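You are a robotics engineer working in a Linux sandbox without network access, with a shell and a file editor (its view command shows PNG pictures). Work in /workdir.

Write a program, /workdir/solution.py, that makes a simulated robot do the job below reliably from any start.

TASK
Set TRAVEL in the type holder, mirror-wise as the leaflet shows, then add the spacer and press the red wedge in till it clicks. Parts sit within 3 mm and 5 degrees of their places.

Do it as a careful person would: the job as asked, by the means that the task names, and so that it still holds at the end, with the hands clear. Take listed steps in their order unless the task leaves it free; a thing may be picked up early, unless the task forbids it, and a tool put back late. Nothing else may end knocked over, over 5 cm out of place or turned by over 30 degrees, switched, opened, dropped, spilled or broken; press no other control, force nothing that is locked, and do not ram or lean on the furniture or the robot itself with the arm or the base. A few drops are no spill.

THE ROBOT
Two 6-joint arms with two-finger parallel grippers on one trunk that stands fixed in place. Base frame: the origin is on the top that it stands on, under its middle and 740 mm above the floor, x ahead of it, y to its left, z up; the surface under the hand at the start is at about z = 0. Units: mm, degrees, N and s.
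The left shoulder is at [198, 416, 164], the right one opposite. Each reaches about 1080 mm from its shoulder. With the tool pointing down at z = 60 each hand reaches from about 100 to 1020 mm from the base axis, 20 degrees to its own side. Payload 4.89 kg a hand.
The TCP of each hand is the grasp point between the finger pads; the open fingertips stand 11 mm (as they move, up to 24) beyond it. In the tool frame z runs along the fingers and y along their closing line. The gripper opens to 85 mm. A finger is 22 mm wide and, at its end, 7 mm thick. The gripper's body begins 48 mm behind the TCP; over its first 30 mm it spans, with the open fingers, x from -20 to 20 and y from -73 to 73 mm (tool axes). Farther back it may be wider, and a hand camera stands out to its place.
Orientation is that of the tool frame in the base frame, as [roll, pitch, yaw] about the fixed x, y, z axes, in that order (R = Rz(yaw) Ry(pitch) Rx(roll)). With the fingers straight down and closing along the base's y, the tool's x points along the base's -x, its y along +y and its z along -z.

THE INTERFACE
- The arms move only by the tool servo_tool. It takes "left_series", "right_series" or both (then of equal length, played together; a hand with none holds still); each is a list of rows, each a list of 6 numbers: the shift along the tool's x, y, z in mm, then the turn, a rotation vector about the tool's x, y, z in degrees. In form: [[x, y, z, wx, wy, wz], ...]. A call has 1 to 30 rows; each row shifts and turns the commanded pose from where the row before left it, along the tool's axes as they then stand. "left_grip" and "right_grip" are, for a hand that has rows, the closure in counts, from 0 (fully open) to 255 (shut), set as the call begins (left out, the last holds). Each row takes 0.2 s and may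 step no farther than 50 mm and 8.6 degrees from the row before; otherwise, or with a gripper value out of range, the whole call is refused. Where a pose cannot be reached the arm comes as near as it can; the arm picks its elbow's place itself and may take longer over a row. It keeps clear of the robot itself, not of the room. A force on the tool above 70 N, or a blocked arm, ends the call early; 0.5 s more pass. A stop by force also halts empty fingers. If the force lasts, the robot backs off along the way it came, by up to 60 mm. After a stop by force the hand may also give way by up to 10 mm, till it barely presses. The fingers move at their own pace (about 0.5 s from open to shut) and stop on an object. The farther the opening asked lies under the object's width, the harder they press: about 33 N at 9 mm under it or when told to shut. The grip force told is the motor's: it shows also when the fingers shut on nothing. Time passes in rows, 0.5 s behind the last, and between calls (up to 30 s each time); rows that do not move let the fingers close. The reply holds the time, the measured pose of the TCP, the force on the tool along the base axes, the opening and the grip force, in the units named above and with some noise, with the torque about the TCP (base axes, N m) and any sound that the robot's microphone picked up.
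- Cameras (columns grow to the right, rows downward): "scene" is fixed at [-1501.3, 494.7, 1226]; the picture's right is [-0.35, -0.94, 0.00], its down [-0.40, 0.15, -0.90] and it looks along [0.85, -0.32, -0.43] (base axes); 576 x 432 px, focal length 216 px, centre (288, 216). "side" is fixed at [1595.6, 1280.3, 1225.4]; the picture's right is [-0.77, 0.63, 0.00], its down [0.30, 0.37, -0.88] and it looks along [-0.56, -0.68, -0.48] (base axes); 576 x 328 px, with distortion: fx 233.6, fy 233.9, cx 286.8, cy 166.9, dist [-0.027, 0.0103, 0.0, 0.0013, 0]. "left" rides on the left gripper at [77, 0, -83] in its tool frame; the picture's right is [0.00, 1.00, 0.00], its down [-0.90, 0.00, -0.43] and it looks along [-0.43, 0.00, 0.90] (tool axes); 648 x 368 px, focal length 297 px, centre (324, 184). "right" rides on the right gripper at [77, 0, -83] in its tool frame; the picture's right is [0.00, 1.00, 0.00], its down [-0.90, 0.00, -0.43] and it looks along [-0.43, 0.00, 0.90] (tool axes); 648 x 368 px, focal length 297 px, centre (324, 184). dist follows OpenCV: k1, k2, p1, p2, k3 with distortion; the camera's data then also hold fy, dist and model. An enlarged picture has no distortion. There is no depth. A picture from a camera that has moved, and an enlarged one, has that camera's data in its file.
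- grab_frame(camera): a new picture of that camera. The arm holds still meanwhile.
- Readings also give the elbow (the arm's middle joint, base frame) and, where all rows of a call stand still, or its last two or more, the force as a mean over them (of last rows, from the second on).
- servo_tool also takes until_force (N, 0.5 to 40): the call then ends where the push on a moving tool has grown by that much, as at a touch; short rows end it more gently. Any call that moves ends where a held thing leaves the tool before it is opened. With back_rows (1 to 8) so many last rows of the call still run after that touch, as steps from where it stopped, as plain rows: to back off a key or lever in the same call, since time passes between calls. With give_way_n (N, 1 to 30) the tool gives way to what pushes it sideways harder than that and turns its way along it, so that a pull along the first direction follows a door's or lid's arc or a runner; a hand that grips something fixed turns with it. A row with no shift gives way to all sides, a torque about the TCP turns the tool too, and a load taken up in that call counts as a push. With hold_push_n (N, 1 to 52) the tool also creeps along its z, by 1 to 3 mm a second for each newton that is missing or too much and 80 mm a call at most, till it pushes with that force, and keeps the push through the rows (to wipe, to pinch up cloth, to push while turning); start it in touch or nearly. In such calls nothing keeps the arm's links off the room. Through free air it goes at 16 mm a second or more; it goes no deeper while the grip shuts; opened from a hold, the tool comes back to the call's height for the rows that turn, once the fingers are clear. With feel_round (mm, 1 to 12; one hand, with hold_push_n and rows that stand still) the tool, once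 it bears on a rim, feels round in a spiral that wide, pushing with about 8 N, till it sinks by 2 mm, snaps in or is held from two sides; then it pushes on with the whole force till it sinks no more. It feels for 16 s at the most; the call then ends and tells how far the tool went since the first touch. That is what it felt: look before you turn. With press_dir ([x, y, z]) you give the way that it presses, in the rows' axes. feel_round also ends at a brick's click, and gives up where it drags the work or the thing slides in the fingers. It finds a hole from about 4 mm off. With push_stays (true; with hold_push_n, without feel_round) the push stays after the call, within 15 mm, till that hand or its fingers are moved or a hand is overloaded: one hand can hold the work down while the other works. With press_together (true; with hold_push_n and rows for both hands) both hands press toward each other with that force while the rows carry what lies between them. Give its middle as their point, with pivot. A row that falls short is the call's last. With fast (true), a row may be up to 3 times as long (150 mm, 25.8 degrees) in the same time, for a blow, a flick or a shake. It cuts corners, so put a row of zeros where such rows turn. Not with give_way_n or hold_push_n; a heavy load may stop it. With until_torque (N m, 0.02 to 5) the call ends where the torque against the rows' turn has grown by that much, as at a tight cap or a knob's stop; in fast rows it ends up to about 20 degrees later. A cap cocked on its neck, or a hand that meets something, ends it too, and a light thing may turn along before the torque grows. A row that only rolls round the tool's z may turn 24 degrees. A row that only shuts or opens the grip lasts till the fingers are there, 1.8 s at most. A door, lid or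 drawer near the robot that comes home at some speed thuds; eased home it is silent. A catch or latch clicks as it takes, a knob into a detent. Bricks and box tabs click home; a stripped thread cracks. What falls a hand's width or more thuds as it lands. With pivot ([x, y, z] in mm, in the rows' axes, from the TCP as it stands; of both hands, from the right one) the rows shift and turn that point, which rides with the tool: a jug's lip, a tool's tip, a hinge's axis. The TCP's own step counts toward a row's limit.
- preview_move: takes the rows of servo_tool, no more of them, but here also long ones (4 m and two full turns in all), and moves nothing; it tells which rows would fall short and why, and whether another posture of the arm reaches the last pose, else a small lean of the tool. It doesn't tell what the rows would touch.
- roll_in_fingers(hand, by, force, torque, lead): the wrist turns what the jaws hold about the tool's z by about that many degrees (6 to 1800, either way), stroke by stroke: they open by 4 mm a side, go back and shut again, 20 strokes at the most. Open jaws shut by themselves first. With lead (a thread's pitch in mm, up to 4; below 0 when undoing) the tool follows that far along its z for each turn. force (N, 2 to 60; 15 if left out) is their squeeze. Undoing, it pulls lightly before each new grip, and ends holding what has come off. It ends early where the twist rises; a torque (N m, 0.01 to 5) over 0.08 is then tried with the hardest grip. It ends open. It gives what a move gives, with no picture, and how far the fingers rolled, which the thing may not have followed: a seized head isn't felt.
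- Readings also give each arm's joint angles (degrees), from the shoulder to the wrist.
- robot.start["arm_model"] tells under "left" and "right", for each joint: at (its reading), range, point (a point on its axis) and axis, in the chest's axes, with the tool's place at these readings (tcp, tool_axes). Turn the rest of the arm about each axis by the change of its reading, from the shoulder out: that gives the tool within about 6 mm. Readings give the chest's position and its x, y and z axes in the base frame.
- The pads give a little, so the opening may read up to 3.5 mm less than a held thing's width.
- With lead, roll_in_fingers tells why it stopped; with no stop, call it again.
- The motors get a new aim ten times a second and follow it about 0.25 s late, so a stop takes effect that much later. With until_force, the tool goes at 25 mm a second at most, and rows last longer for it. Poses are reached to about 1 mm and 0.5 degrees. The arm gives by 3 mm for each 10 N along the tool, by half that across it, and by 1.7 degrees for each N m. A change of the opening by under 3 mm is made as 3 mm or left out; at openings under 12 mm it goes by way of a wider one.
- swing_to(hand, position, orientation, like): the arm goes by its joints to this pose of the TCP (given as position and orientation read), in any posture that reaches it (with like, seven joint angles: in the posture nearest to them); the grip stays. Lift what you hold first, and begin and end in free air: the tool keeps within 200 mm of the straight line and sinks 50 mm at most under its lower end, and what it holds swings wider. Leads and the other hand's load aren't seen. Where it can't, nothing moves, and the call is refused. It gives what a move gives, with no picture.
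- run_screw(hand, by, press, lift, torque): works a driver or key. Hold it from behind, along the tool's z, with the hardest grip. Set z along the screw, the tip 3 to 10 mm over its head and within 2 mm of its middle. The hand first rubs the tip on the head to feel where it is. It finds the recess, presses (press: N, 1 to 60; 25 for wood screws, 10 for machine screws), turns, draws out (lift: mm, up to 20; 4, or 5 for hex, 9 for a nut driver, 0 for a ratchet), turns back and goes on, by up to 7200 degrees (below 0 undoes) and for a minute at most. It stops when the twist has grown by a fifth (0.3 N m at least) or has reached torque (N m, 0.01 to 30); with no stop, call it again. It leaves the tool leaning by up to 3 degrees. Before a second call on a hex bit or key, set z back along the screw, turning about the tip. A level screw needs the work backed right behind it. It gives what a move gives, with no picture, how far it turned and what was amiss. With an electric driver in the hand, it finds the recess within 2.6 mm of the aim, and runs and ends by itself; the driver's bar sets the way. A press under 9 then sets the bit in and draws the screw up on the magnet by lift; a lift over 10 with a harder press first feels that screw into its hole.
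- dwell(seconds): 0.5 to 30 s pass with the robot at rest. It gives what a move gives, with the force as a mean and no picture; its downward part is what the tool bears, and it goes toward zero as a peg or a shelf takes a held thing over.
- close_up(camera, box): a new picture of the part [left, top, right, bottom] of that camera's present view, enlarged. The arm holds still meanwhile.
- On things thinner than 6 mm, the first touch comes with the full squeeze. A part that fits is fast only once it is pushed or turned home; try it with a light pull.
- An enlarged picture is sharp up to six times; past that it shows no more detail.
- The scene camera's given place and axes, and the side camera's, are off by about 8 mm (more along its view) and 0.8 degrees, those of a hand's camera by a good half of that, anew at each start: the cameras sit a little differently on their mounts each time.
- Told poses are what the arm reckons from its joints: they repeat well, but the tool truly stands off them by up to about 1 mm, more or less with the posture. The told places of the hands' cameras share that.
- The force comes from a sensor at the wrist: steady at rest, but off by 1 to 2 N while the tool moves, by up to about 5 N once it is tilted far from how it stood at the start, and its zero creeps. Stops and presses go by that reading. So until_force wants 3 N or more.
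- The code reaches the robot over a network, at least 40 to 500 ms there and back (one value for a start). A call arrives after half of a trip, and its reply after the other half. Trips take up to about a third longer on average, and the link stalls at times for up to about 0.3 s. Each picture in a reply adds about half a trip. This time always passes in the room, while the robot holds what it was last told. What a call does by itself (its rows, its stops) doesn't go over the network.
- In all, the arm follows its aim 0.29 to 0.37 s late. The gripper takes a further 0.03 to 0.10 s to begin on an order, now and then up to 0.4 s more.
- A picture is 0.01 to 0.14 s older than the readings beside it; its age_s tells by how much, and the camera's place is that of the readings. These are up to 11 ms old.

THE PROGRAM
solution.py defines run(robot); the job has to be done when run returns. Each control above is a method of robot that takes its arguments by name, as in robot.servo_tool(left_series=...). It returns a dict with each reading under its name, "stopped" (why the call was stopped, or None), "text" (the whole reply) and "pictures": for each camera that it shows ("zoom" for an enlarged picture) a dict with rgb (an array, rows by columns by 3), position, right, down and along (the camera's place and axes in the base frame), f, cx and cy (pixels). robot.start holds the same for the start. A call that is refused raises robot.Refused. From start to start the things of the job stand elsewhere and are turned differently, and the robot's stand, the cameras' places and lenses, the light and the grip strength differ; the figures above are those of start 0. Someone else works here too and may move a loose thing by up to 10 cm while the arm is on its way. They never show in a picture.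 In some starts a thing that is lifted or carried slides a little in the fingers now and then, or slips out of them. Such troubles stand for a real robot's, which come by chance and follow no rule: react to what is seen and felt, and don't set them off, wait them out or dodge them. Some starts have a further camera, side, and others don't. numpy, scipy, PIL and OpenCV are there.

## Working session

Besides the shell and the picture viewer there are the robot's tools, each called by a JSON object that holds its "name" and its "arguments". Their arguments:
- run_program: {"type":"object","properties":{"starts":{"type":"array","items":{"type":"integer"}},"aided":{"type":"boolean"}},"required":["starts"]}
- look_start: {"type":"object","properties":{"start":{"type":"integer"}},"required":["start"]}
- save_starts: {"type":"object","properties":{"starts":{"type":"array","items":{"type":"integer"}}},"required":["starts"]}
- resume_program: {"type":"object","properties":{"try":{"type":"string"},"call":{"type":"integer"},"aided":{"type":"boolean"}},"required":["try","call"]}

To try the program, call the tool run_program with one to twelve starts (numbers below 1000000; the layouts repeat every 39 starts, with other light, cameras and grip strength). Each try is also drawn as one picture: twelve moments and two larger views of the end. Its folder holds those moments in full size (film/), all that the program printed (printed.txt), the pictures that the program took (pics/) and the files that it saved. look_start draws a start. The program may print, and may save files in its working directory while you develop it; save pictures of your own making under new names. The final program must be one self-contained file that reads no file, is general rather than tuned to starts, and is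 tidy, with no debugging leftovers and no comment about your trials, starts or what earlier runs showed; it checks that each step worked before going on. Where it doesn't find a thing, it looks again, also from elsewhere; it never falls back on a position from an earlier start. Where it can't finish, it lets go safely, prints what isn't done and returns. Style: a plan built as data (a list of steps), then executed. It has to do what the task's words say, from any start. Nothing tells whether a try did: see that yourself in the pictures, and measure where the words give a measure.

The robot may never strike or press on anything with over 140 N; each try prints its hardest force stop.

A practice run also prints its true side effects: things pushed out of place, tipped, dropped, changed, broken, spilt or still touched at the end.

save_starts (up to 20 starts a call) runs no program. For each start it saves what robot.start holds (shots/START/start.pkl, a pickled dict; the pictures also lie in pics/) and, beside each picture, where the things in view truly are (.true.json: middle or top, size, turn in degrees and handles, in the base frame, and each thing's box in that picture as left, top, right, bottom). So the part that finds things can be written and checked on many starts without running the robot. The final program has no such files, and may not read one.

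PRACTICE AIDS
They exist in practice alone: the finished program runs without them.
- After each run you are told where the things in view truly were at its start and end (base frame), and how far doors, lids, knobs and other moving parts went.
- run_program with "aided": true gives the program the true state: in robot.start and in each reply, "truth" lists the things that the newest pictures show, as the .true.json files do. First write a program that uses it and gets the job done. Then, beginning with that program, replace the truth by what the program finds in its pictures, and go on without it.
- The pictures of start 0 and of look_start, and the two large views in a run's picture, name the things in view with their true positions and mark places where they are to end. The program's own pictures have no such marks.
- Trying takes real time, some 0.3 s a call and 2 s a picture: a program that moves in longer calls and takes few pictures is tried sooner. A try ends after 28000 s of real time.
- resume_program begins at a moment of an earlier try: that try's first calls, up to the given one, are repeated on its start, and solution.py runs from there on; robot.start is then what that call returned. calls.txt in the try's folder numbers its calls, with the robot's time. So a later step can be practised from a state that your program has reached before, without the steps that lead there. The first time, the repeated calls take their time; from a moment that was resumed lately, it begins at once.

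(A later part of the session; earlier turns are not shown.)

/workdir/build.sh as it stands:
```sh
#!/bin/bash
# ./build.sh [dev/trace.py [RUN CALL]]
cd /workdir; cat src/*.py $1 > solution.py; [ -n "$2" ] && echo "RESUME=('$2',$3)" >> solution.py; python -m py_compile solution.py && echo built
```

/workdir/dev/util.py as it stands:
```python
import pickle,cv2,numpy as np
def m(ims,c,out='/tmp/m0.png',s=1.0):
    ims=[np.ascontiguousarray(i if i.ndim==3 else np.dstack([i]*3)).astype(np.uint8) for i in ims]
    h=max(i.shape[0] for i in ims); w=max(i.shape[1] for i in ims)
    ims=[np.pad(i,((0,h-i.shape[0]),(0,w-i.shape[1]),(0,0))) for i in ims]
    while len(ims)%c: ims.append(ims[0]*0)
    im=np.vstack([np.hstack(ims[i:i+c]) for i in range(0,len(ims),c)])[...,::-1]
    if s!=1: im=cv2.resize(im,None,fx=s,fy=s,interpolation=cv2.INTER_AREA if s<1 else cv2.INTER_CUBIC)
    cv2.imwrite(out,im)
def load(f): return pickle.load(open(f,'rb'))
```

```bash
cd /workdir; cat src/g_look.py src/d_scene.py
```

```text
# ---------------------------------------------------------------- finding things

SURVEY_HEIGHT = 400.0
SURVEY_VIEWS = [tool_pose((x, y, SURVEY_HEIGHT), heading, CAMERA_PITCH) for x, y, heading in (
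    (330, 700, 180), (380, 450, 180), (320, 130, 180), (150, 190, 160), (470, 280, 180), (300, 0, 210),
    (430, 600, 230), (150, 720, 230), (400, 200, 120))]
VIEW_BEHIND = PARKED['right'] @ turn('y', 55)
GOOD_FIT, GOOD_HINT, LEGIBLE = 0.65, 0.55, 0.5


class Finder:
    """The two arms, of which one works while the other is parked, and what they find with their cameras."""

    def __init__(self, robot, parts):
        self.arms = {side: Arm(robot, side) for side in MIRROR}
        self.arm, self.scene, self.empty_holder, self.surveyed = self.arms['left'], Scene(), [], False
        self.parts, self.letters = parts, [part for part in parts if part.outlines]

    def use(self, side):
        if self.arm.side != side:
            self.arm.travel(PARKED[self.arm.side], self.scene.room())
            self.arm = self.arms[side]
        if not self.arm.calibrated:
            self.calibrate([], 0.5)

    def look_from(self, view):
        """A wide picture from there, which also goes into the map."""
        self.arm.visit(view, self.scene.room())
        self.scene.pictures.append(self.arm.look())
        return self.scene.pictures[-1]

    def find_holder(self):
        scene, found = self.scene, []
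        for arm in self.arms.values():
            arm.line(raised(arm.aim, SURVEY_HEIGHT - arm.aim[2, 3]))
        self.arms['right'].visit(VIEW_BEHIND, scene.room())
        scene.pictures.append(self.arms['right'].look())
        self.arms['right'].travel(PARKED['right'], scene.room())
        for number, view in enumerate(SURVEY_VIEWS):
            picture = self.look_from(view)
            found += [(score, guess, sighting) for guess, score in holder_guesses(picture) if score > 3
                      for sighting in rim_sightings([picture], guess)]
            if found and number >= 2:
                break
        else:
            raise Trouble('the holder is not to be seen')
        guess = max(found, key=lambda entry: entry[0])[1]
        sightings = [sighting for _, at, sighting in found if np.linalg.norm(difference(guess, at)) < 40]
        scene.holder = fit_camera(sightings, guess, 30, self.arm.correction)
        scene.chart()
        self.calibrate(sightings, 30)
        self.empty_holder = scene.pictures[-4:]

    def calibrate(self, distant, doubt):
        """Look at the holder from several sides to learn how this hand's camera sits on its mount."""
        def adjust():
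            sightings = distant + rim_sightings(pictures, scene.holder)
            if sightings:
                scene.holder = fit_camera(sightings, known, doubt, arm.correction)
            return sum(picture in pictures for picture, _ in sightings)

        arm, scene, known, pictures = self.arm, self.scene, self.scene.holder, []
        for count in (4, 7):
            for view in arm.views_of(known[:3, 3], scene.room(), count):
                self.look_from(view)
                pictures.append(arm.close_up(apply(scene.holder, RIM_CORNERS), 22))
                adjust()
            if adjust() >= 3:
                arm.calibrated = True
                return scene.chart()
        raise Trouble('the holder does not show clearly enough')

    def survey(self):
        """Look over the table till all the parts are found."""
        scene = self.scene
        for view in SURVEY_VIEWS[1:] + SURVEY_VIEWS[:1]:
            if missing := [part for part in self.parts if part not in scene.places]:
                wide = self.look_from(view)
                if missing[0].outlines:
                    self.read_letters(wide)
                hints = [(part, hint) for part in missing if not part.outlines for hint in self.hints(wide, part)]
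                scene.chart()
                for part, (share, point) in hints:
                    if share > GOOD_HINT and part not in scene.places:
                        self.inspect(part, point)
        for part in self.parts:
            if part not in scene.places:
                self.find(part, [])
        for view in self.arm.views_of(np.vstack(scene.case).mean(0), scene.room(), 1, [300]) if scene.case else []:
            self.read_letters(self.look_from(view))
        scene.chart()
        self.surveyed = True

    def find(self, part, near):
        """Look for a part that is not where it was: first near those points, then everywhere."""
        tried = []
        for point in self.leads(part, near):
            if all(np.linalg.norm(point - other) > 7 for other in tried):
                tried.append(point)
                if self.inspect(part, point):
                    self.read_letters(self.scene.pictures[-1])
                    return self.scene.chart()
        raise Impasse(f'the {part.name} is not to be seen')

    def leads(self, part, near):
        """Points at which the part may be, the likeliest first; the arm looks about for them as they are wanted."""
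        scene = self.scene

        def from_views(views):
            for side, view in views:
                self.use(side)
                hints = self.hints(self.look_from(view), part)
                faint.extend(point for share, point in hints if share <= GOOD_HINT)
                yield from (point for share, point in hints if share > GOOD_HINT)

        faint = []
        yield from from_views([(self.arm.side, view) for point in near
                               for view in self.arm.views_of(point, scene.room(), 2, [300])])
        yield from self.changes_at_holder()
        yield from sorted(faint, key=lambda point: min(np.linalg.norm(point - other) for other in near))[:4]
        faint = []
        yield from from_views(('left', view) for view in SURVEY_VIEWS)
        yield from faint
        for spare in list(scene.spares) if part.outlines else []:
            others = scene.spares = [hull for hull in scene.spares if hull is not spare]
            yield spare.mean(0)
            scene.spares = others + [spare]

    def changes_at_holder(self):
        """Points where something unknown has come to lie on or by the holder since it was empty."""
        self.use('left')
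        return self.scene.new_things([(before, self.look_from(before.tool)) for before in self.empty_holder])

    def suggested(self, wide, part, covered=()):
        """Points at which the wide picture's colours suggest such a part, the likeliest first."""
        level = self.scene.table + part.height * 0.7
        known = [*self.scene.holder_hulls(), *self.scene.part_hulls(), *covered]
        return wide.on_level(spots(wide, part, level, known), level)

    def close_ups(self, wide, points):
        """Those of the points that are in full view, each with a close-up that shows it."""
        pictures = []
        for point in points:
            around = point + box_corners((-13, -13, -10), (13, 13, 8))
            if wide.shows(around).all():
                if not any(picture.shows(around).all() for picture in pictures):
                    pictures.append(self.arm.close_up(around, 25))
                yield point, max(pictures, key=lambda picture: picture.shows(around).sum())

    def read_letters(self, wide):
        """Note the letters that stand in the type case.  While one of the word's is missing, spares are read again."""
        def apart_from(points, hulls):
            return [hull for hull in hulls if all(np.linalg.norm((hull.mean(0) - point)[:2]) > 13 for point in points)]

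        scene, support = self.scene, self.scene.table + CASE_FLOOR
        settled = scene.spares if all(letter in scene.places for letter in self.letters) else []
        in_case = [point for point in self.suggested(wide, self.letters[0], settled)
                   if sample(wide.wooden, wide.project(grown(point[None], 19))).mean() > 0.58]
        for point, picture in self.close_ups(wide, in_case[:20]):
            fits = {part: match_resting([picture], part, point, part.faces[:1], support) for part in self.letters}
            part = max(fits, key=lambda part: legibility(picture, part, fits[part].at))
            if legibility(picture, part, fits[part].at) > LEGIBLE:
                scene.places.setdefault(part, fits[part].at)
            else:
                part = max(fits, key=lambda part: fits[part].share)
                body = refine([picture], part.body_edges, fits[part].at, (2, 2, 0, 0, 0, 8))
                if body.share < 0.55:
                    continue
                scene.spares = apart_from([point], scene.spares) + [grown(apply(body.at, part.corners), 1.5)]
            scene.case.append(grown(apply(fits[part].at, part.corners), 70))
        scene.spares = apart_from([hull.mean(0) for hull in scene.part_hulls()], scene.spares)

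    def hints(self, wide, part):
        """Points where the colours suggest the part, each with how well its shape fits there, the best first."""
        scene, hints = self.scene, []
        for point, picture in self.close_ups(wide, self.suggested(wide, part, scene.spares)[:3]):
            fit = match_resting([picture], part, point, part.faces, scene.table, scene.room().hides)
            hints.append((fit.share, apply(fit.at, part.middle) if fit.share > GOOD_HINT else point))
        return sorted(hints, key=lambda hint: -hint[0])

    def inspect(self, part, point):
        """Look at the point from several sides, note the part if it is there, and tell whether it is."""
        scene, pictures, hidden = self.scene, [], self.scene.room().hides
        for view in self.arm.views_of(point, scene.room(), 4):
            self.look_from(view)
            pictures.append(self.arm.close_up(point[None], 28))
        if not pictures:
            return False
        on_holder = point[2] > scene.table + RIM_HEIGHT - 5
        fit = best_of(match_resting(pictures, part, point, part.faces, scene.table + support, hidden)
                      for support in ((RIM_HEIGHT - CHANNEL_DEPTH, RIM_HEIGHT) if on_holder else (0, CASE_FLOOR)))
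        if fit.share < 0.85:
            fit = best_of([fit, match_tumbled(pictures, part, point, hidden)])
        if found := fit.evidence > 30 and any(self.confirms(picture, part, fit) for picture in pictures):
            scene.places[part] = right_end_up(pictures, part, fit.at)
        return found

    @staticmethod
    def confirms(picture, part, fit):
        face_up = part.outlines and fit.at[2, 2] > 0.9
        return legibility(picture, part, fit.at) > LEGIBLE if face_up else fit.share > GOOD_FIT

    def resight(self, part, expected, picture=None):
        """Note where the part is if it shows at or close to that pose, and tell whether it does."""
        scene, hidden = self.scene, self.scene.room(part).hides
        picture = picture or self.arm.close_up(apply(expected, part.corners), 10)
        if scene.is_set(part, expected, along=np.inf):
            axes = scene.holder[:3, :3]
            poses = [expected] + search([picture], part.edges, [expected], 5, 1.25, axes.T[:2] * [[1], [0.4]])
            fit = best_fit([picture], part, poses, hidden, (2, 0.5, 0.3, 0, 0, 1), axes=axes)
        else:
            poses = [part.swivelled(expected, yaw) for yaw in range(-15, 16, 5)]
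            poses = [expected] + search([picture], part.edges, poses, 7.5, 1.25)[:3]
            fit = best_fit([picture], part, poses, hidden)
            if abs(fit.at[2, 2]) > 0.9:
                fit = fit._replace(at=right_end_up([picture], part, fit.at))
            if part.outlines and (fit.share < 0.9 or not self.confirms(picture, part, fit)):
                middle, support = apply(expected, part.middle), part.lowest(expected)
                other = match_resting([picture], part, middle, part.faces, support, hidden)
                fit = other if other.evidence > fit.evidence + 12 else fit
        if found := self.confirms(picture, part, fit):
            scene.places[part] = fit.at
        return found


# ---------------------------------------------------------------- what stands on the table

Care = namedtuple('Care', 'reach gap intrusion')
CARES = (Care(8, 1.5, 0), Care(4, 1.2, 25), Care(1, 0.3, 60), Care(-3, 0.3, 60), Care(-7, 0.3, 120), Care(-12, -1, 300))
CELL, MAP_CORNER, TALLEST = 10.0, np.array([-500.0, -700.0]), 300.0
FOREARM_CLEAR, AHEAD_OF_FEET, BEHIND_FEET = 170.0, 200.0, -260.0
CELLS = MAP_CORNER + CELL * np.moveaxis(np.indices((150, 190)), 0, -1)


def grown(hull, margin):
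    """A hull's corners with a level margin round them."""
    return np.vstack([hull + (margin * np.cos(a), margin * np.sin(a), 0) for a in np.radians(range(0, 360, 45))])


class Room:
    """The free room over the table: known things as upright boxes, all else as a map of heights."""

    def __init__(self, hulls, table, heights, swings):
        self.table, self.heights, self.swings = table, heights, swings
        boxes = [cv2.minAreaRect(np.float32(hull[:, :2])) for hull in hulls]
        self.axes = np.reshape([turn('z', angle)[:2, :2].T for _, _, angle in boxes], (-1, 2))
        self.middles = (self.axes * np.repeat([box[0] for box in boxes], 2, axis=0).reshape(-1, 2)).sum(1)
        self.halves = np.ravel([box[1] for box in boxes]) / 2
        self.tops = np.array([hull[:, 2].max() for hull in hulls])

    def apart(self, points):
        """Each point's distance from the known things; negative inside."""
        beside = np.abs(points[:, :2] @ self.axes.T - self.middles) - self.halves
        apart = np.maximum(np.maximum(beside[:, ::2], beside[:, 1::2]), points[:, 2:] - self.tops)
        return apart.min(1, initial=np.inf)

    def elbow_room(self, points):
        """Each point's distance from the known things and from where the robot's own body keeps the hands away."""
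        return np.minimum(self.apart(points), from_uprights(points * (1, 1, 0) + 60 * UP) - 10)

    def gap(self, points):
        """The least distance of the points from the table and the known things, up to 15 mm."""
        low = points[points[:, 2] < self.tops.max(initial=0) + 15]
        return min(self.apart(low).min(initial=15), points[:, 2].min() - self.table)

    def intrusion(self, points):
        """How deep the points reach into room that was not seen to be empty."""
        cells = np.clip(np.round((points[:, :2] - MAP_CORNER) / CELL), 0, np.array(self.heights.shape) - 1)
        return (self.heights[tuple(cells.astype(int).T)] - points[:, 2]).max()

    def margins(self, side, tool, outline, least_reach=-np.inf):
        """How near the arm comes to the robot itself and to known things, and how deep it reaches into unseen room."""
        joints = joints_for(side, tool)
        if joints[0] > self.swings[side] or np.any(joints != np.clip(joints, *JOINT_RANGE.T)):
            return Care(-np.inf, 0, 0)
        balls, hand = arm_balls(side, joints), apply(tool, outline)
        if (reach := self_margin(side, balls, hand)) < least_reach:
            return Care(reach, 0, 0)
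        forearm = np.vstack(balls[FOREARM_BALLS, None] + BALL_RADII[FOREARM_BALLS, None, None] * UNDERSIDE)
        low, ahead = forearm[forearm[:, 2] < FOREARM_CLEAR], forearm[forearm[:, 0] > AHEAD_OF_FEET]
        return Care(reach, self.gap(np.vstack([hand, low])), self.intrusion(np.vstack([hand, low - 25 * UP, ahead])))

    def allows(self, side, tool, opening, care):
        reach, gap, intrusion = self.margins(side, tool, hand_points(round(opening)), care.reach)
        return reach >= care.reach and gap >= care.gap and intrusion <= care.intrusion

    def way_out(self, load, hand):
        """The level shift that takes a load from under or beside other things before it is lifted."""
        for distance in (0, 4, 8, 12):
            shifts = [way for way in grown(np.zeros((1, 3)), distance) if self.apart(load + way).min() > 2.5]
            if shifts:
                return max(shifts, key=lambda way: self.apart(np.vstack([load, hand]) + way).min())
        return np.zeros(3)

    def hides(self, points, eye):
        toward = (eye - points) / np.linalg.norm(eye - points, axis=1, keepdims=True)
        rays = points[:, None] + np.array([1.5, 4, 8, 13, 19, 26])[:, None] * toward[:, None]
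        return (self.apart(rays.reshape(-1, 3)) < -0.2).reshape(rays.shape[:2]).any(1)


class Scene:
    """Where things were last seen.

    Spares are the hulls of letters that the word does not need, bumps those of things that the fingers came down on.
    """

    def __init__(self):
        self.holder, self.places, self.spares, self.bumps, self.pictures = None, {}, [], [], []
        self.heights = np.full(CELLS.shape[:2], TALLEST)
        self.bare, self.case = np.zeros(CELLS.shape[:2], bool), []

    @property
    def table(self):
        return 0.0 if self.holder is None else self.holder[2, 3] - RIM_HEIGHT

    def holder_hulls(self):
        return [] if self.holder is None else [apply(self.holder, box_corners(*box)) for box in HOLDER_BOXES]

    def part_hulls(self, without=None):
        return [apply(at, part.corners) for part, at in self.places.items() if part is not without]

    def room(self, without=None):
        hulls = self.holder_hulls() + self.part_hulls(without) + self.spares + self.bumps
        return Room(hulls, self.table, self.heights, {side: self.swing(side) for side in MIRROR})

    def swing(self, side):
        """How far an arm may turn inward: where the table goes on behind it, things may stand in its shoulder's way."""
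        inward = CELLS[self.bare & (CELLS[..., 0] < BEHIND_FEET), 1] * MIRROR[side][1, 1]
        return 5 if (inward < 0).sum() > max((inward > 0).sum(), 100) else 180

    def is_set(self, part, at=None, along=4.5):
        """Whether the part, as last seen or at that pose, stands in the channel within so far of its place."""
        at = self.places.get(part) if at is None else at
        return at is not None and any(
            np.all(np.abs(difference(self.holder @ part.place, at @ alike)) < (along, 3, 2.5, 4, 4, 4))
            for alike in part.alike)

    def note_bump(self, pads, ceiling):
        """One of the pads has come down on something; if that is lower than the ceiling, keep it in mind."""
        height = np.vstack(pads)[:, 2].min()
        if height < ceiling:
            self.bumps += [np.minimum(pad, (np.inf, np.inf, height)) for pad in pads]

    def chart(self):
        """Map how tall unknown things may be: room is empty where the table or the type case shows through it."""
        known = [grown(hull, 8) for hull in self.holder_hulls() + self.part_hulls() + self.spares]
        levels = np.arange(0, TALLEST + 1, 15)
        layers = [np.dstack([CELLS, np.full(CELLS.shape[:2], self.table + z)]) for z in levels]
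        empty = np.zeros((len(levels), *CELLS.shape[:2]), bool)
        empty[-1] = True
        for picture in self.pictures:
            case = cv2.dilate(picture.wooden, None) * picture.silhouette(self.case)
            through = (picture.green + case + picture.silhouette(known) > 0) * picture.past_robot
            through = cv2.erode(through, np.ones((5, 5)))
            empty |= [sample(through, picture.project(layer)) > 0 for layer in layers]
            self.bare |= sample(picture.green * picture.past_robot, picture.project(layers[0])) > 0
        tall = ndimage.maximum_filter(levels[empty.argmax(0)], 3)
        self.heights = self.table + np.where(tall > 0, tall, -TALLEST)

    def new_things(self, pairs):
        """The middles of unknown things round the holder, from pairs of an earlier and a present picture."""
        grid = apply(self.holder, np.moveaxis(np.mgrid[-110:190:2.5, -80:80:2.5, -36:40:2.5], 0, -1))
        points, room = grid.reshape(-1, 3), self.room()
        known = [grown(hull, 1.5) for hull in self.part_hulls() + self.spares]
        votes = np.zeros(len(points))
        for before, now in pairs:
            changed = now.changes(before, self.holder[2, 3] - 15)
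            votes += sample((3 * changed - 2) * now.in_view * (1 - now.silhouette(known)), now.project(points))
        free = np.array([room.apart(layer.reshape(-1, 3)) > 0 for layer in grid])
        mass = ndimage.gaussian_filter((votes.clip(0) * free.ravel()).reshape(grid.shape[:3]), 2.5)
        peaks = (mass == ndimage.maximum_filter(mass, 9)) & (mass > 0.4)
        return grid[peaks][np.argsort(-mass[peaks])][:4]

    def free_spots(self, without):
        """Places on the bare table with room round them, the handiest first."""
        points = np.column_stack([CELLS.reshape(-1, 2), np.full(self.bare.size, self.table)])
        room = ndimage.distance_transform_edt(self.bare).ravel() * CELL
        room = np.minimum(room, self.room(without).elbow_room(points))
        far = np.linalg.norm(points - self.holder[:3, 3], axis=1)
        merit = np.where(room > 40, np.minimum(room, 80) - 0.2 * far, -np.inf)
        spots = []
        while len(spots) < 8 and merit.max() > -np.inf:
            spots.append(points[merit.argmax(), :2])
            merit[np.linalg.norm(points[:, :2] - spots[-1], axis=1) < 70] = -np.inf
        return spots
```

```bash
cd /workdir; cat src/h_job.py; cat dev/trace.py; cat dev/t_all.py; cat dev/t_dead.py
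```

```text
# ---------------------------------------------------------------- doing the job

SETTING_GAP = 3.0
OVER_SLOT = 36.0
HARDEST_PRESS = 58.0
SQUEEZE = 12.0


class Job(Finder):
    """The skills that the plan is made of."""

    def __init__(self, robot, parts):
        super().__init__(robot, parts)
        self.held, self.working_at, self.failures, self.traces = None, None, [], {}
        self.disturbed, self.checked, self.clicked = False, 0, False

    def attempt(self, name, action):
        """Run the action; print and give the trouble that it meets, if any, and note at which pose that was."""
        self.working_at = None
        try:
            action()
            return None
        except Trouble as trouble:
            print(f'{name}: {trouble}')
            if self.working_at is not None:
                self.failures += [(self.arm.side, self.working_at)] * (2 if isinstance(trouble, Hindered) else 1)
            return trouble

    def planner(self, part):
        return Planner(self.scene, part, self.arm.side, self.failures)

    def lose(self, part, *points):
        """Forget where the part is, but keep the points near which to look for it."""
        self.scene.places.pop(part, None)
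        self.traces[part] = [np.r_[point[:2], self.scene.table + 10] for point in points]

    def expect(self, part, at, what):
        if not self.resight(part, at):
            self.lose(part, at[:3, 3])
            raise Trouble(what)

    def advance(self, part):
        """Move the part one leg of the way to its place."""
        if self.disturbed:
            self.check_row(self.parts.index(part))
        if part not in self.scene.places:
            self.find(part, self.traces[part])
        if self.scene.is_set(part):
            return
        self.checked = min(self.checked, self.parts.index(part))
        if not (move := self.planner(part).next_move()):
            self.lose(part, self.scene.places[part][:3, 3])
            self.failures, self.scene.bumps = [], []
            raise Impasse('no grip will take it to its place')
        self.use(move.side)
        if isinstance(move, Drag):
            return self.drag(part, move.tool, move.way)
        self.pick(part, move.start, move.grasp, move.entry)
        if move.goal is None:
            self.insert(part, move.grasp)
        else:
            self.put_down(part, move.grasp, move.goal)

    def carry(self, at):
        """Bring the held part to that pose and note how it sits in the fingers; give the picture and the fit."""
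        arm, (part, grasp, taken_from) = self.arm, self.held
        arm.travel(at @ grasp.tool, self.scene.room(part), load=apply(np.linalg.inv(grasp.tool), part.corners))
        self.check_grip()
        at, middle = arm.tool @ np.linalg.inv(grasp.tool), shift(*part.middle)
        picture = arm.close_up(apply(at, part.corners), 32)
        fit = match_held(picture, part, at, arm.tool)
        slid = difference(at @ middle, fit.at @ middle)
        if seen := fit.share > GOOD_FIT and np.linalg.norm(slid[3:]) < 18:
            if np.linalg.norm(slid[:3]) < 2.5 and np.linalg.norm(slid[3:]) < 5:
                slid = np.r_[grasp.tool[:3, 1] * (grasp.tool[:3, 1] @ slid[:3]), 0, 0, 0]
            grasp = grasp._replace(tool=middle @ np.linalg.inv(middle @ twist(slid)) @ grasp.tool)
            self.held = part, grasp, taken_from
        return picture, grasp, seen

    def grips(self):
        return self.held[1].narrowest - 3.6 < self.arm.opening < self.held[1].width + 1.5

    def check_grip(self):
        if not self.grips():
            raise Trouble(f'the fingers are {self.arm.opening:.1f} mm apart: the part is not squarely between them')

    def hover(self, part, at, tool, opening):
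        """Go over that pose of the tool and see that the part still lies at its own; give where just it lies."""
        self.working_at = tool
        self.arm.travel(raised(tool, HOVER), self.scene.room(), opening)
        self.expect(part, at, 'it is no longer where it was')
        if not is_near(at, self.scene.places[part], 4.5, 6):
            raise Trouble('it has shifted')
        return self.scene.places[part]

    def pick(self, part, at, grasp, entry):
        """Come down at the entry's shift, move in, grip, and take the part out the same way."""
        arm, opening = self.arm, grasp.width + FINGER_ROOM
        at = self.hover(part, at, entry @ at @ grasp.tool, opening)
        tool = at @ grasp.tool
        arm.follow(in_rows([arm.aim, raised(entry @ tool, HOVER), raised(entry @ tool, 30)], 20))
        if arm.follow(in_rows([arm.aim, entry @ tool, tool], 5), touch=5):
            pads = [apply(arm.tool, pad) for pad in finger_hulls(opening)[::3]]
            self.scene.note_bump(pads, apply(at, part.corners)[:, 2].max() - 4)
            self.lose(part, at[:3, 3])
            raise Trouble('the fingers met something on the way down')
        self.held = part, grasp, at
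        arm.grip(grasp.narrowest - SQUEEZE)
        self.check_grip()
        hand = apply(entry @ tool, hand_points(round(grasp.width)))
        out = shift(*self.scene.room(part).way_out(apply(entry @ at, part.inner), hand)) @ entry @ tool
        arm.follow(in_rows([arm.aim, raised(tool, 3), raised(out, 3), raised(out, HOVER)], 15))
        self.check_grip()
        self.scene.bumps.clear()

    def drag(self, part, tool, way):
        """Bear lightly on the part with the shut fingertips and draw it along."""
        arm, at = self.arm, self.scene.places[part]
        seen = self.hover(part, at, tool, 0)
        arm.line(raised(tool, 8), step=20)
        if not arm.line(raised(tool, -5), step=2, touch=4):
            raise Trouble('the fingertips missed it')
        arm.line(shift(*way) @ arm.aim, step=4)
        arm.line(raised(arm.aim, HOVER), step=15)
        self.expect(part, shift(*way) @ seen, 'it did not follow the fingertips all the way')

    def release(self, part, grasp, at):
        """Let go, rise and see that the part stays."""
        self.arm.grip(grasp.width + FINGER_ROOM - 1)
        self.held, self.scene.places[part] = None, at
        self.arm.line(raised(self.arm.aim, HOVER), step=15)
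        self.expect(part, at, 'it did not stay as it was put')

    def put_down(self, part, grasp, at, anyhow=False):
        arm, self.working_at = self.arm, at @ grasp.tool
        _, slid, _ = self.carry(raised(at, HOVER))
        if self.scene.room(part).allows(arm.side, at @ slid.tool, grasp.width + FINGER_ROOM, CARES[2]):
            grasp = slid
        arm.follow(in_rows([arm.aim, raised(at @ grasp.tool, HOVER), raised(at @ grasp.tool, 16)], 20))
        arm.line(raised(at @ grasp.tool, -3), step=2, touch=4)
        if not anyhow and arm.tool[2, 3] > (at @ grasp.tool)[2, 3] + 7:
            raise Trouble('the hand met something before the part stood')
        self.release(part, grasp, at)
        if is_near(at, self.scene.places[part], 2.5, 3):
            self.scene.places[part] = at

    def slot(self, part):
        """Where the part comes to stand, in the holder's frame, behind the one before it."""
        index = self.parts.index(part)
        if index == 0:
            return part.place
        before = self.parts[index - 1]
        seen = apply(np.linalg.inv(self.scene.holder) @ self.scene.places[before], before.middle)
        return shift(min(seen[0] - before.place[0, 3], 0), 0, 0) @ part.place

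    def insert(self, part, grasp):
        """Lower the part into the channel, a little short of its place, and slide it up to the row."""
        arm, is_wedge = self.arm, part is self.parts[-1]
        short = shift(-SETTING_GAP, 0, 0) @ self.slot(part)
        self.working_at = self.scene.holder @ part.place @ grasp.tool
        picture, grasp, seen = self.carry(raised(self.scene.holder @ short, OVER_SLOT))
        if not seen:
            raise Trouble('it has slid too far in the fingers')
        short = short @ grasp.tool
        holder = rim_beside(picture, self.scene.holder)
        along = holder[:3, 0]
        arm.sounds.clear()
        if is_wedge:
            if arm.line(raised(holder @ short, CHANNEL_DEPTH + 3), step=3, touch=5):
                raise Trouble('it met something above the channel')
            self.slide(along, SETTING_GAP + 8)
            start = shift(*(-0.4 * along)) @ arm.aim
        else:
            start = raised(holder @ short, OVER_SLOT - 6)
        self.lower(start, (holder @ short)[2, 3], holder[:3, 1])
        if not is_wedge:
            arm.line(raised(arm.aim, 0.5))
            self.slide(along, SETTING_GAP + 7 + part.place[0, 3] - self.slot(part)[0, 3])
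        self.release(part, grasp, holder @ part.place)

    def slide(self, along, farthest):
        if not self.arm.line(shift(*(farthest * along)) @ self.arm.aim, step=2, touch=4):
            raise Trouble('it did not come up against the row')

    def lower(self, start, floor, across):
        """Go down till the tool is at the floor's height; where the rim is in the way, try a little aside."""
        arm = self.arm
        for aside in (0, 0.6, -0.6, 1.2, -1.2) * 2:
            top = shift(*(aside * across)) @ start
            arm.follow(in_rows([arm.aim, raised(arm.aim, top[2, 3] - arm.aim[2, 3]), top], 10))
            arm.line(raised(top, floor - 2.5 - top[2, 3]), step=3, touch=5)
            above = arm.tool[2, 3] - floor
            if above < 7.5:
                return
            if above > CHANNEL_DEPTH + 5:
                break
            start = raised(start, floor + above + 4 - start[2, 3])
        raise Trouble(f'it stopped {above:.0f} mm above the bottom of the channel')

    def check_row(self, count):
        """See that the first so many parts stand in their places."""
        scene, unseen = self.scene, self.parts[:count]
        self.disturbed = False
        for view in self.arm.views_of(scene.holder[:3, 3], scene.room(), 4):
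            if unseen:
                self.arm.visit(view, scene.room())
                picture = self.arm.close_up(apply(scene.holder, RIM_CORNERS), 8)
                unseen = [part for part in unseen
                          if not (self.resight(part, scene.holder @ part.place, picture) and scene.is_set(part))]
        for part in unseen:
            self.lose(part, scene.holder[:3, 3])
        if unseen:
            raise Trouble('not in place: ' + ', '.join(part.name for part in unseen))
        self.checked = count

    def press(self, wedge):
        """Push on the wedge's head with the shut fingers till it clicks."""
        if 'snap' not in self.arm.sounds:
            head = apply(self.scene.places[wedge], (0, 0, wedge.height))
            side, self.working_at = self.planner(wedge).press(head)
            self.use(side)
            arm, tool = self.arm, self.working_at
            arm.travel(raised(tool, HOVER), self.scene.room(), 0)
            self.expect(wedge, self.scene.places[wedge], 'the wedge is no longer in its place')
            tool = shift(*(apply(self.scene.places[wedge], (0, 0, wedge.height)) - head)) @ tool
            arm.line(raised(tool, 8), step=20)
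            arm.sounds.clear()
            idle = arm.force[2]
            for _ in range(30):
                is_home = 'snap' in arm.sounds
                if is_home or abs(arm.force[2] - idle) > HARDEST_PRESS or arm.send([raised(arm.aim, -1.5)]):
                    break
            arm.line(raised(tool, HOVER), step=15)
        self.clicked = 'snap' in self.arm.sounds
        if not self.clicked:
            raise Trouble('it did not click')

    def recover(self):
        """After a trouble: rise clear, and put down whatever is still in the hand."""
        arm = self.arm
        if self.held:
            part, grasp, taken_from = self.held
            self.disturbed = self.disturbed or np.linalg.norm(arm.tool[:2, 3] - self.scene.holder[:2, 3]) < 150
            if not self.grips() and (arm.opening < grasp.width or arm.tool[2, 3] < (taken_from @ grasp.tool)[2, 3] + 5):
                self.let_go()
        arm.rise(self.scene.table + 110)
        if self.held:
            spot = self.planner(part).way_down(arm.side, grasp, taken_from)
            self.put_down(part, grasp, spot, anyhow=True)

    def let_go(self):
        part, grasp, taken_from = self.held
        self.held = None
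        self.lose(part, self.arm.tool[:3, 3], taken_from[:3, 3])
        self.arm.grip(max(self.arm.opening, grasp.width) + FINGER_ROOM - 1)

    def leave(self):
        """Take the hand clear; if it still holds something, first let that down where it is."""
        arm = self.arm
        if self.held:
            with contextlib.suppress(Trouble):
                arm.line(raised(arm.aim, self.scene.table - arm.aim[2, 3]), step=4, touch=5)
            self.let_go()
        arm.rise(self.scene.table + 150)


Step = namedtuple('Step', 'name action is_done tries')


def make_plan(job):
    *row, wedge = job.parts

    def setting(part):
        return Step(f'set the {part.name}', lambda: job.advance(part),
                    lambda: job.clicked or job.scene.is_set(part), 30)

    def checking(name, count):
        return Step(name, lambda: job.check_row(count), lambda: job.checked >= count, 4)

    return [
        Step('find the holder', job.find_holder, lambda: job.arms['left'].calibrated, 2),
        Step('find the parts', job.survey, lambda: job.surveyed, 2),
        *[setting(part) for part in row],
        checking('check the word and the spacer', len(row)),
        setting(wedge),
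        Step('press the wedge in till it clicks', lambda: job.press(wedge), lambda: job.clicked, 4),
        checking('check the locked holder', len(job.parts)),
    ]


def run(robot):
    job = Job(robot, make_parts())
    plan, tried = make_plan(job), Counter()
    while (step := next((step for step in plan if not step.is_done()), None)) and tried[step.name] < step.tries:
        trouble = job.attempt(step.name, step.action)
        tried[step.name] += 10 if isinstance(trouble, Impasse) else 1
        if trouble and all(job.attempt('recover', job.recover) for _ in range(4)):
            job.attempt('let go', job.leave)
    job.attempt('take the hands clear', job.leave)
    undone = [step.name for step in plan if not step.is_done()]
    print('Not done: ' + '; '.join(undone) if undone else f'{WORD} is set and the wedge has clicked in.')


# ---- development tracing
import pickle, time, traceback, warnings; warnings.simplefilter("ignore")
LOG=[]; PICS=[]; JOB=[]; T0=time.time()
def note(*a): LOG.append('%6.1f '%(time.time()-T0)+' '.join(str(x) for x in a))
np.set_printoptions(suppress=True,linewidth=200,precision=2)
_pinit=Picture.__init__
def _rec(self,data,side,correction,tool,opening):
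    _pinit(self,data,side,correction,tool,opening); self.n=len(PICS)
    d={k:v for k,v in data.items() if k!='rgb'}; d['png']=cv2.imencode('.png',self.rgb)[1]
    PICS.append(dict(data=d,tool=tool,opening=opening,correction=correction,side='left' if correction is JOB[0].arms['left'].correction else 'right')); note('   pic',self.n,'f',round(self.focal))
Picture.__init__=_rec
def short(x):
    if isinstance(x,Part): return x.name
    if isinstance(x,Picture): return 'pic%d'%x.n
    if isinstance(x,Fit): return 'Fit(%s %.2f %s)'%(short(x.at),x.share,x.evidence)
    if isinstance(x,Grasp): return 'G(%s w%.0f c%.0f)'%(short(x.tool),x.width,x.cost)
    if isinstance(x,np.ndarray) and x.shape==(4,4): return '%s%s'%(x[:3,3].round(1),Rotation.from_matrix(x[:3,:3]).as_euler('xyz',degrees=True).round(1))
    if isinstance(x,(list,tuple)): return '['+','.join(short(y) for y in x[:8])+']'
    if isinstance(x,float): return '%.2f'%x
    return str(x) if not callable(x) else ''
def wrap(owner,name,after=False):
    f=owner[name] if isinstance(owner,dict) else getattr(owner,name)
    def g(*a,**k):
        args=' '.join(short(x) for x in a if not isinstance(x,(Finder,Planner,Arm,Scene)))
        if not after: note(name,args)
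        r=f(*a,**k)
        if after: note('  ',name,args,'->',short(r))
        return r
    if isinstance(owner,dict): owner[name]=g
    else: setattr(owner,name,g)
for n in 'advance pick drag insert put_down release press check_row recover leave lose'.split(): wrap(Job,n)
for n in 'find inspect read_letters'.split(): wrap(Finder,n)
wrap(Scene,'new_things',True)
for n in 'hints resight'.split(): wrap(Finder,n,True)
wrap(Planner,'next_move',True); wrap(globals(),'rim_in',True); wrap(globals(),'fit_camera',True)
_mh=match_held
def match_held(picture,part,at,tool):
    f=_mh(picture,part,at,tool); note('   held',short(picture),part.name,'%.2f'%f.share,difference(at@shift(*part.middle),f.at@shift(*part.middle)))
    H=JOB[0].scene.holder
    if np.linalg.norm(at[:2,3]-H[:2,3])<75:
        note('   rim',difference(H,rim_beside(picture,H)))
    return f
_conf=Finder.confirms
def conf(picture,part,fit):
    r=_conf(picture,part,fit); H=JOB[0].scene.holder
    note('     confirms',short(picture),part.name,short(fit),'leg %.2f'%legibility(picture,part,fit.at) if part.outlines else '',r,difference(H@part.place,fit.at) if np.linalg.norm(fit.at[:3,3]-H[:3,3])<70 else ''); return r
Finder.confirms=staticmethod(conf)
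_send=Arm.send
def send(self,poses,opening=None,**o):
    r=_send(self,poses,opening,**o); job=JOB[0]; extra=''
    if job.held and job.scene.holder is not None:
        part,grasp,_=job.held; d=difference(job.scene.holder@part.place,self.tool@np.linalg.inv(grasp.tool))
        if np.linalg.norm(d[:3])<45: extra='slot %s'%d[:3]
    note('     send',self.side,len(poses),'open',opening,o,'->',short(self.tool),'miss',difference(poses[-1],self.tool)[:3].round(1),'F',self.force,'w',self.opening,extra,r or '',self.sounds-{'None'} or '')
    return r
Arm.send=send
_att=Job.attempt
SNAPS={}; CALLS=[0]
def snapshot():
    j=JOB[0]; sc=j.scene; nm=lambda d:{p.name:v for p,v in d.items()}
    SNAPS[CALLS[0]]=pickle.dumps(dict(holder=sc.holder,places=nm(sc.places),spares=sc.spares,case=sc.case,heights=sc.heights,bare=sc.bare,pictures=[p.n for p in sc.pictures],side=j.arm.side,
        arms={s:(a.correction,a.calibrated,a.aim,a.sounds) for s,a in j.arms.items()},traces=nm(j.traces),flat={k:getattr(j,k) for k in ('failures','surveyed','checked','clicked')}))
def restore(j,run,call):
    d=pickle.load(open('/workdir/runs/%s/trace.pkl'%run,'rb')); s=pickle.loads(d['snaps'][call]); sc=j.scene; P={p.name:p for p in j.parts}; CALLS[0]=call
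    sc.holder,sc.spares,sc.case,sc.heights,sc.bare=[s[k] for k in 'holder spares case heights bare'.split()]
    sc.places={P[k]:v for k,v in s['places'].items()}; j.traces={P[k]:v for k,v in s['traces'].items()}; j.__dict__.update(s['flat']); j.arm=j.arms[s['side']]
    for k,a in j.arms.items(): a.correction[:],a.calibrated,a.aim,a.sounds=s['arms'][k]
    for n in s['pictures']:
        e=d['pics'][n]; data=dict(e['data']); data['rgb']=cv2.imdecode(data.pop('png'),1); sc.pictures.append(Picture(data,e['side'],j.arms[e['side']].correction,e['tool'],e['opening']))
class Counted:
    def __init__(s,r): s.r=r
    def __getattr__(s,k):
        v=getattr(s.r,k)
        if k in ('start','Refused'): return v
        def g(**a): CALLS[0]+=1; return v(**a)
        return g
def attempt(self,name,action):
    if not JOB[0].held: snapshot()
    note('STEP',name,'call',CALLS[0])
    def act():
        try: action()
        except Trouble as e: note('TROUBLE',name,e); raise
    return _att(self,name,act)
Job.attempt=attempt
_jinit=Job.__init__
def jinit(self,*a):
    JOB.append(self); _jinit(self,*a)
    if 'RESUME' in globals(): restore(self,*RESUME)
Job.__init__=jinit
_run=run
def run(robot):
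    try: _run(Counted(robot))
    except Exception: note(traceback.format_exc()); print(traceback.format_exc()[-700:])
    finally:
        open('log.txt','w').write('\n'.join(LOG)); sc=JOB[0].scene
        pickle.dump(dict(snaps=SNAPS,pics=PICS,holder=sc.holder,places={p.name:a for p,a in sc.places.items()},spares=sc.spares,heights=sc.heights,bare=sc.bare),open('trace.pkl','wb'))
        import resource; print('%d pics %.0fs cpu %.0f rss %d'%(len(PICS),time.time()-T0,time.process_time(),resource.getrusage(0).ru_maxrss/1024))
exec(open('/workdir/dev/env.py').read())
for k,(run,s) in sorted(load('/workdir/dev/scenes.pkl').items()):
    sc=Scene(); sc.holder,sc.spares,sc.case,sc.heights,sc.bare=[s[x] for x in 'holder spares case heights bare'.split()]; sc.places={PN[n]:v for n,v in s['places'].items()}
    side='left'; out=[]; t=time.time()
    for part in PS:
        o=''
        for _ in range(5):
            P=Planner(sc,part,side,[]); mv=P.next_move()
            if not mv: o+='NONE'; break
            side=mv.side; o+='%s%d'%(side[0],CARES.index(P.care))
            if mv.goal is None: o+=':%d'%mv.grasp.cost; break
            sc.places[part]=mv.goal
        sc.places[part]=sc.holder@part.place; out.append(o)
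    try: x=Planner(sc,part,side,[]); side,tool=x.press(apply(sc.places[part],(0,0,22))); out.append('press %s%d'%(side[0],CARES.index(x.care)))
    except Trouble as e: out.append(str(e))
    print(k,*out,flush=True)
exec(open('/workdir/dev/env.py').read())
def scene_of(run,call):
    d=load('/workdir/runs/%s/trace.pkl'%run); s=pickle.loads(d['snaps'][call])
    sc=Scene(); sc.holder,sc.spares,sc.case,sc.heights,sc.bare=[s[x] for x in 'holder spares case heights bare'.split()]; sc.places={PN[n]:v for n,v in s['places'].items()}
    return sc
def sh(x): return '%s%s'%(x[:3,3].round(1),Rotation.from_matrix(x[:3,:3]).as_euler('xyz',degrees=True).round(1))
def plan(sc,part):
    t=time.time(); P=Planner(sc,part,'left',[]); mv=P.next_move()
    if isinstance(mv,Move): print(' move',mv.side,CARES.index(P.care),sh(mv.start@mv.grasp.tool),'w%.0f c%.0f'%(mv.grasp.width,mv.grasp.cost),'entry',mv.entry[:3,3],'goal',mv.goal is not None and sh(mv.goal),'%.0fs'%(time.time()-t))
    elif mv: print(' drag',mv.side,CARES.index(P.care),sh(mv.tool),mv.way,'%.0fs'%(time.time()-t))
    else: print(' none','%.0fs'%(time.time()-t))
if __name__=='__main__':
    sc=scene_of('038_start120',355); plan(sc,PN['wedge'])
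    sc=scene_of('037_start115',527); plan(sc,PN['L'])
    sc=scene_of('038_start122',296); sc.places[PN['spacer']]=E([141.3,67.3,6.2],[-16.3,90,0]); plan(sc,PN['spacer'])
```

```bash
cd /workdir; nproc; cat dev/env.py; (time python dev/t_all.py > /tmp/all_c.txt) 2>&1 | tail -4; diff /tmp/all_b.txt /tmp/all_c.txt
```

```text
2
import pickle,glob,time,sys,os
sys.path.insert(0,'/workdir/dev')
from util import m, load
for f in sorted(glob.glob('/workdir/src/*.py')): exec(compile(open(f).read(),f,'exec'))
np.set_printoptions(suppress=True,linewidth=170,precision=2)
def draw(pic,edges,at,im=None,col=(255,255,0)):
    im=pic.rgb.copy() if im is None else im
    sh,px,n=pic.edge_view(edges,at)
    for p in px: cv2.circle(im,tuple((p*8).round().astype(int)),7,col,-1,cv2.LINE_AA,3)
    return im
def yaw_of(T): return np.degrees(np.arctan2(T[1,0],T[0,0]))
def g1(start):
    d=load(sorted(glob.glob('/workdir/runs/*_start%d/g1.pkl'%start))[-1])
    d['pics']=[(e['tag'],Picture(e['data'],'left',d['correction'],e['tool'],e['opening'])) for e in d['log']]
    return d
G1=[1,24,3,10,23,27,13,19,35,7]
def trace(run):
    d=load(glob.glob('/workdir/runs/%s/trace.pkl'%run)[-1])
    class L:
        def __getitem__(s,k):
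            e=d['pics'][k]; data=dict(e['data']); data['rgb']=cv2.imdecode(data['png'],1); return Picture(data,e.get('side','left'),e['correction'],e['tool'],e['opening'])
        def __len__(s): return len(d['pics'])
    d['P']=L(); return d
def E(pos,eul): return pose(Rotation.from_euler('xyz',eul,degrees=True).as_matrix(),pos)
PS=make_parts(); PN={p.name:p for p in PS}

def reach_margin(side,tool): return Room([],0,np.full(CELLS.shape[:2],-300.),dict(left=180,right=180)).margins(side,tool,hand_points(25)).reach

real	2m50.749s
user	3m12.505s
sys	0m2.484s
1c1
< 0 l0:0 l0:0 l0:0 l0:0 l0:0 l0:0 l0:0 r0r0:10 press l0
---
> 0 l0:0 l0:0 l0:0 l0:0 l0:0 l0:0 l0:0 l0l0l0:0 press l0
4c4
< 3 l0:0 l0:0 l0:0 l0:0 l0:0 l0:0 r0r0:0 r0r0:10 press r0
---
> 3 l0:0 l0:0 l0:0 l0:0 l0:0 l0:0 r0r0:0 r0r0:0 press r0
7,8c7,8
< 6 l0:0 l0:0 l0:0 l0:0 l0:0 l0:0 l0:0 r0r0r0:0 press r0
< 7 l0:0 l0:0 l0:0 l0:0 l0:0 l0:0 r0:0 r0r0r0:10 press r0
---
> 6 l0:0 l0:0 l0:0 l0:0 l0:0 l0:0 l0:0 l0r0r0:0 press r0
> 7 l0:0 l0:0 l0:0 l0:0 l0:0 l0:0 r0:0 r0r0r0:0 press r0
10c10
< 9 l0:0 l0:0 l0:0 l0:0 l0:0 l0:0 r0:0 r0r0r0:10 press r0
---
> 9 l0:0 l0:0 l0:0 l0:0 l0:0 l0:0 r0:0 r0r0r0:0 press r0
14c14
< 13 l0:0 l0:0 l0:0 l0:0 l0:0 l0:0 l1l0:0 l0l0:0 press l0
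---
> 13 l0:0 l0:0 l0:0 l0:0 l0:0 l0:0 l1l0l0:0 l0l0:0 press l0
17c17
< 16 l0:0 l0:0 l0:0 l0:0 l0l0:0 l0:0 r0r0:0 r0r0:0 press r0
---
> 16 l0:0 l0:0 l0:0 l0:0 l0l0:0 l0:0 r0l0:0 r0r0:0 press r0
20c20
< 19 l0r0:0 l0r0:0 l0l0:10 l0:10 l0:10 l0:10 r0l0:0 l0l0:0 press l0
---
> 19 l0r0:0 l0r0:0 l0l0:10 l0:10 l0:10 l0:10 r0l0:0 r0r0:10 press r0
25c25
< 24 l0r0:0 l0r0:0 l0r0:20 l0r0:32 l0r0:44 l0r0:46 r0:26 r0l0:52 press l0
---
> 24 l0r0:20 l0r0:20 l0r0:43 l0r0:20 l0r0:20 l0r0:32 r0:26 r0l0:52 press l0
28c28
< 27 l0r0:0 l0r0:0 l0r0:0 l0l0:10 l0l0:10 l0:10 l0l0:0 l0l0r0l0:10 press l0
---
> 27 l0r0:0 l0r0:0 l0r0:0 l0l0:10 l0l0:10 l0:10 r0l0:0 l0r0l0:0 press l0
35c35
< 34 l0l0:0 l0l0:10 l0:20 l0r0:0 l0r0:10 l0r0:10 r0:26 r0r0:30 press r0
---
> 34 l0r0:0 l0r0:0 l0r0:0 l0r0:0 l0r0:10 l0r0:10 r0:26 r0r0:20 press r0
38c38
< 37 l0r0:0 l0r0:0 l0r0:10 l0r0:20 l0r0:44 l0r0:46 r0:26 r0r0l0:52 press l0
---
> 37 l0r0:10 l0r0:20 l0r0:43 l0r0:10 l0r0:10 l0r0:32 r0:26 r0l0l0:52 press l0
```

```bash
cd /workdir; ./build.sh dev/trace.py 038_start120 355; grep -n "STEP\|TROUBLE" runs/038_start120/log.txt | tail -22; grep -n "STEP\|TROUBLE" runs/038_start122/log.txt | tail -22;  grep -n "STEP\|TROUBLE" runs/037_start115/log.txt | tail -22
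```

```text
built
929:1527.7 STEP set the wedge call 433
940:1597.2 TROUBLE set the wedge the arm cannot get there
941:1597.2 STEP recover call 440
944:1597.7 STEP set the wedge call 441
951:1662.8 TROUBLE set the wedge the arm cannot get there
952:1662.8 STEP recover call 444
955:1663.3 STEP set the wedge call 445
966:1731.8 TROUBLE set the wedge the arm fell short of its aim
967:1731.8 STEP recover call 450
970:1732.3 TROUBLE recover the arm fell short of its aim
971:1732.3 STEP recover call 451
974:1732.8 TROUBLE recover the arm fell short of its aim
975:1732.8 STEP recover call 452
978:1733.3 TROUBLE recover the arm fell short of its aim
979:1733.3 STEP recover call 453
982:1733.8 TROUBLE recover the arm fell short of its aim
983:1733.8 STEP let go call 454
986:1734.2 TROUBLE let go the arm fell short of its aim
987:1734.2 STEP set the wedge call 455
997:1812.9 TROUBLE set the wedge the arm cannot get there
998:1812.9 STEP recover call 461
1001:1813.5 STEP take the hands clear call 462
318: 325.8 STEP set the A call 148
348: 365.2 STEP set the V call 165
360: 376.7 TROUBLE set the V stopped in row 6 (left hand): the held thing left the tool; the commanded pose is now the measured one
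361: 376.7 STEP recover call 171
366: 378.7 STEP set the V call 173
418: 454.0 STEP set the V call 207
447: 484.4 STEP set the E call 223
475: 508.0 STEP set the L call 238
503: 538.2 STEP set the spacer call 253
527: 564.0 STEP set the spacer call 266
541: 578.0 TROUBLE set the spacer stopped in row 6 (left hand): the held thing left the tool; the commanded pose is now the measured one
542: 578.0 STEP recover call 274
547: 579.8 STEP set the spacer call 276
588: 678.8 TROUBLE set the spacer no grip will take it to its place
589: 678.8 STEP recover call 295
592: 694.0 STEP set the spacer call 296
626: 782.1 TROUBLE set the spacer no grip will take it to its place
627: 782.1 STEP recover call 320
630: 796.9 STEP set the spacer call 321
662: 879.8 TROUBLE set the spacer no grip will take it to its place
663: 879.8 STEP recover call 343
666: 894.3 STEP take the hands clear call 344
1054:2476.8 STEP set the L call 559
1086:2554.3 TROUBLE set the L the arm cannot get there
1087:2554.3 STEP recover call 582
1090:2555.0 STEP set the L call 583
1097:2623.1 TROUBLE set the L the arm cannot get there
1098:2623.1 STEP recover call 586
1101:2623.7 STEP set the L call 587
1108:2712.2 TROUBLE set the L the arm cannot get there
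1109:2712.2 STEP recover call 590
1112:2712.9 STEP set the L call 591
1119:2808.0 TROUBLE set the L the arm cannot get there
1120:2808.0 STEP recover call 594
1123:2808.6 STEP set the L call 595
1129:2922.5 TROUBLE set the L the arm cannot get there
1130:2922.5 STEP recover call 597
1133:2923.0 STEP set the L call 598
1139:3048.1 TROUBLE set the L the arm cannot get there
1140:3048.1 STEP recover call 600
1143:3048.7 STEP set the L call 601
1150:3196.8 TROUBLE set the L the arm cannot get there
1151:3196.8 STEP recover call 604
1154:3197.5 STEP take the hands clear call 605
```

{"name": "resume_program", "arguments": {"try": "038_start120", "call": 355, "aided": true}}

```text
start 120: the program ran to its end; ended at 1187 s after 184 calls; force stops 0; side effects: none; picture: runs/040_start120/film.png
truly, at the start (base frame, mm): brass letter t type middle [293.0, 618.0, 17.0], turned -79.0 degrees; brass letter r type middle [359.0, 503.0, 17.0], turned 101.0 degrees; brass letter a type middle [378.0, 635.0, 17.0], turned 101.0 degrees; brass letter v type middle [301.0, 577.0, 17.0], turned -79.0 degrees; brass letter e type middle [386.0, 593.0, 17.0], turned -79.0 degrees; brass letter l type middle [336.0, 626.0, 17.0], turned 11.0 degrees; passport cover middle [410.0, 35.0, 5.0], turned -94.0 degrees; foil order slip middle [535.0, 30.0, 0.0], turned -96.0 degrees; wooden palm middle [420.0, -213.0, 57.0], turned -90.0 degrees; palm block middle [420.0, -218.0, 15.0], turned -90.0 degrees; foil stamp leaflet middle [609.0, 339.0, 133.0], turned -92.0 degrees; finger block middle [285.0, -185.0, 10.0], turned -90.0 degrees
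truly, at the end (base frame, mm): brass letter t type middle [320.0, 290.0, 38.0], turned -90.0 degrees; brass letter r type middle [320.0, 306.0, 38.0], turned -90.0 degrees; brass letter a type middle [320.0, 322.0, 38.0], turned -90.0 degrees; brass letter v type middle [320.0, 338.0, 38.0], turned -90.0 degrees; brass letter e type middle [320.0, 354.0, 38.0], turned -90.0 degrees; brass letter l type middle [320.0, 368.0, 38.0], turned -90.0 degrees; steel spacer middle [320.0, 381.0, 36.0], turned -90.0 degrees; red locking wedge middle [320.0, 396.0, 37.0], turned -90.0 degrees; brass letter y type middle [317.0, 495.0, 17.0], turned -79.0 degrees; brass letter k type middle [402.0, 511.0, 17.0], turned 11.0 degrees; brass letter w type middle [309.0, 536.0, 17.0], turned 101.0 degrees; brass letter p type middle [351.0, 544.0, 17.0], turned -79.0 degrees; brass letter f type middle [394.0, 552.0, 17.0], turned -79.0 degrees; type case middle [347.0, 565.0, 6.0], turned -79.0 degrees; foil stamp leaflet middle [609.0, 339.0, 133.0], turned -92.0 degrees; brass letter n type middle [344.0, 585.0, 17.0], turned -79.0 degrees
set the wedge: the fingers met something on the way down
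set the wedge: the fingers met something on the way down
set the wedge: stopped in row 9 (right hand): the held thing left the tool; the commanded pose is now the measured one
TRAVEL is set and the wedge has clicked in.
98 pics 768s cpu 104 rss 283
```

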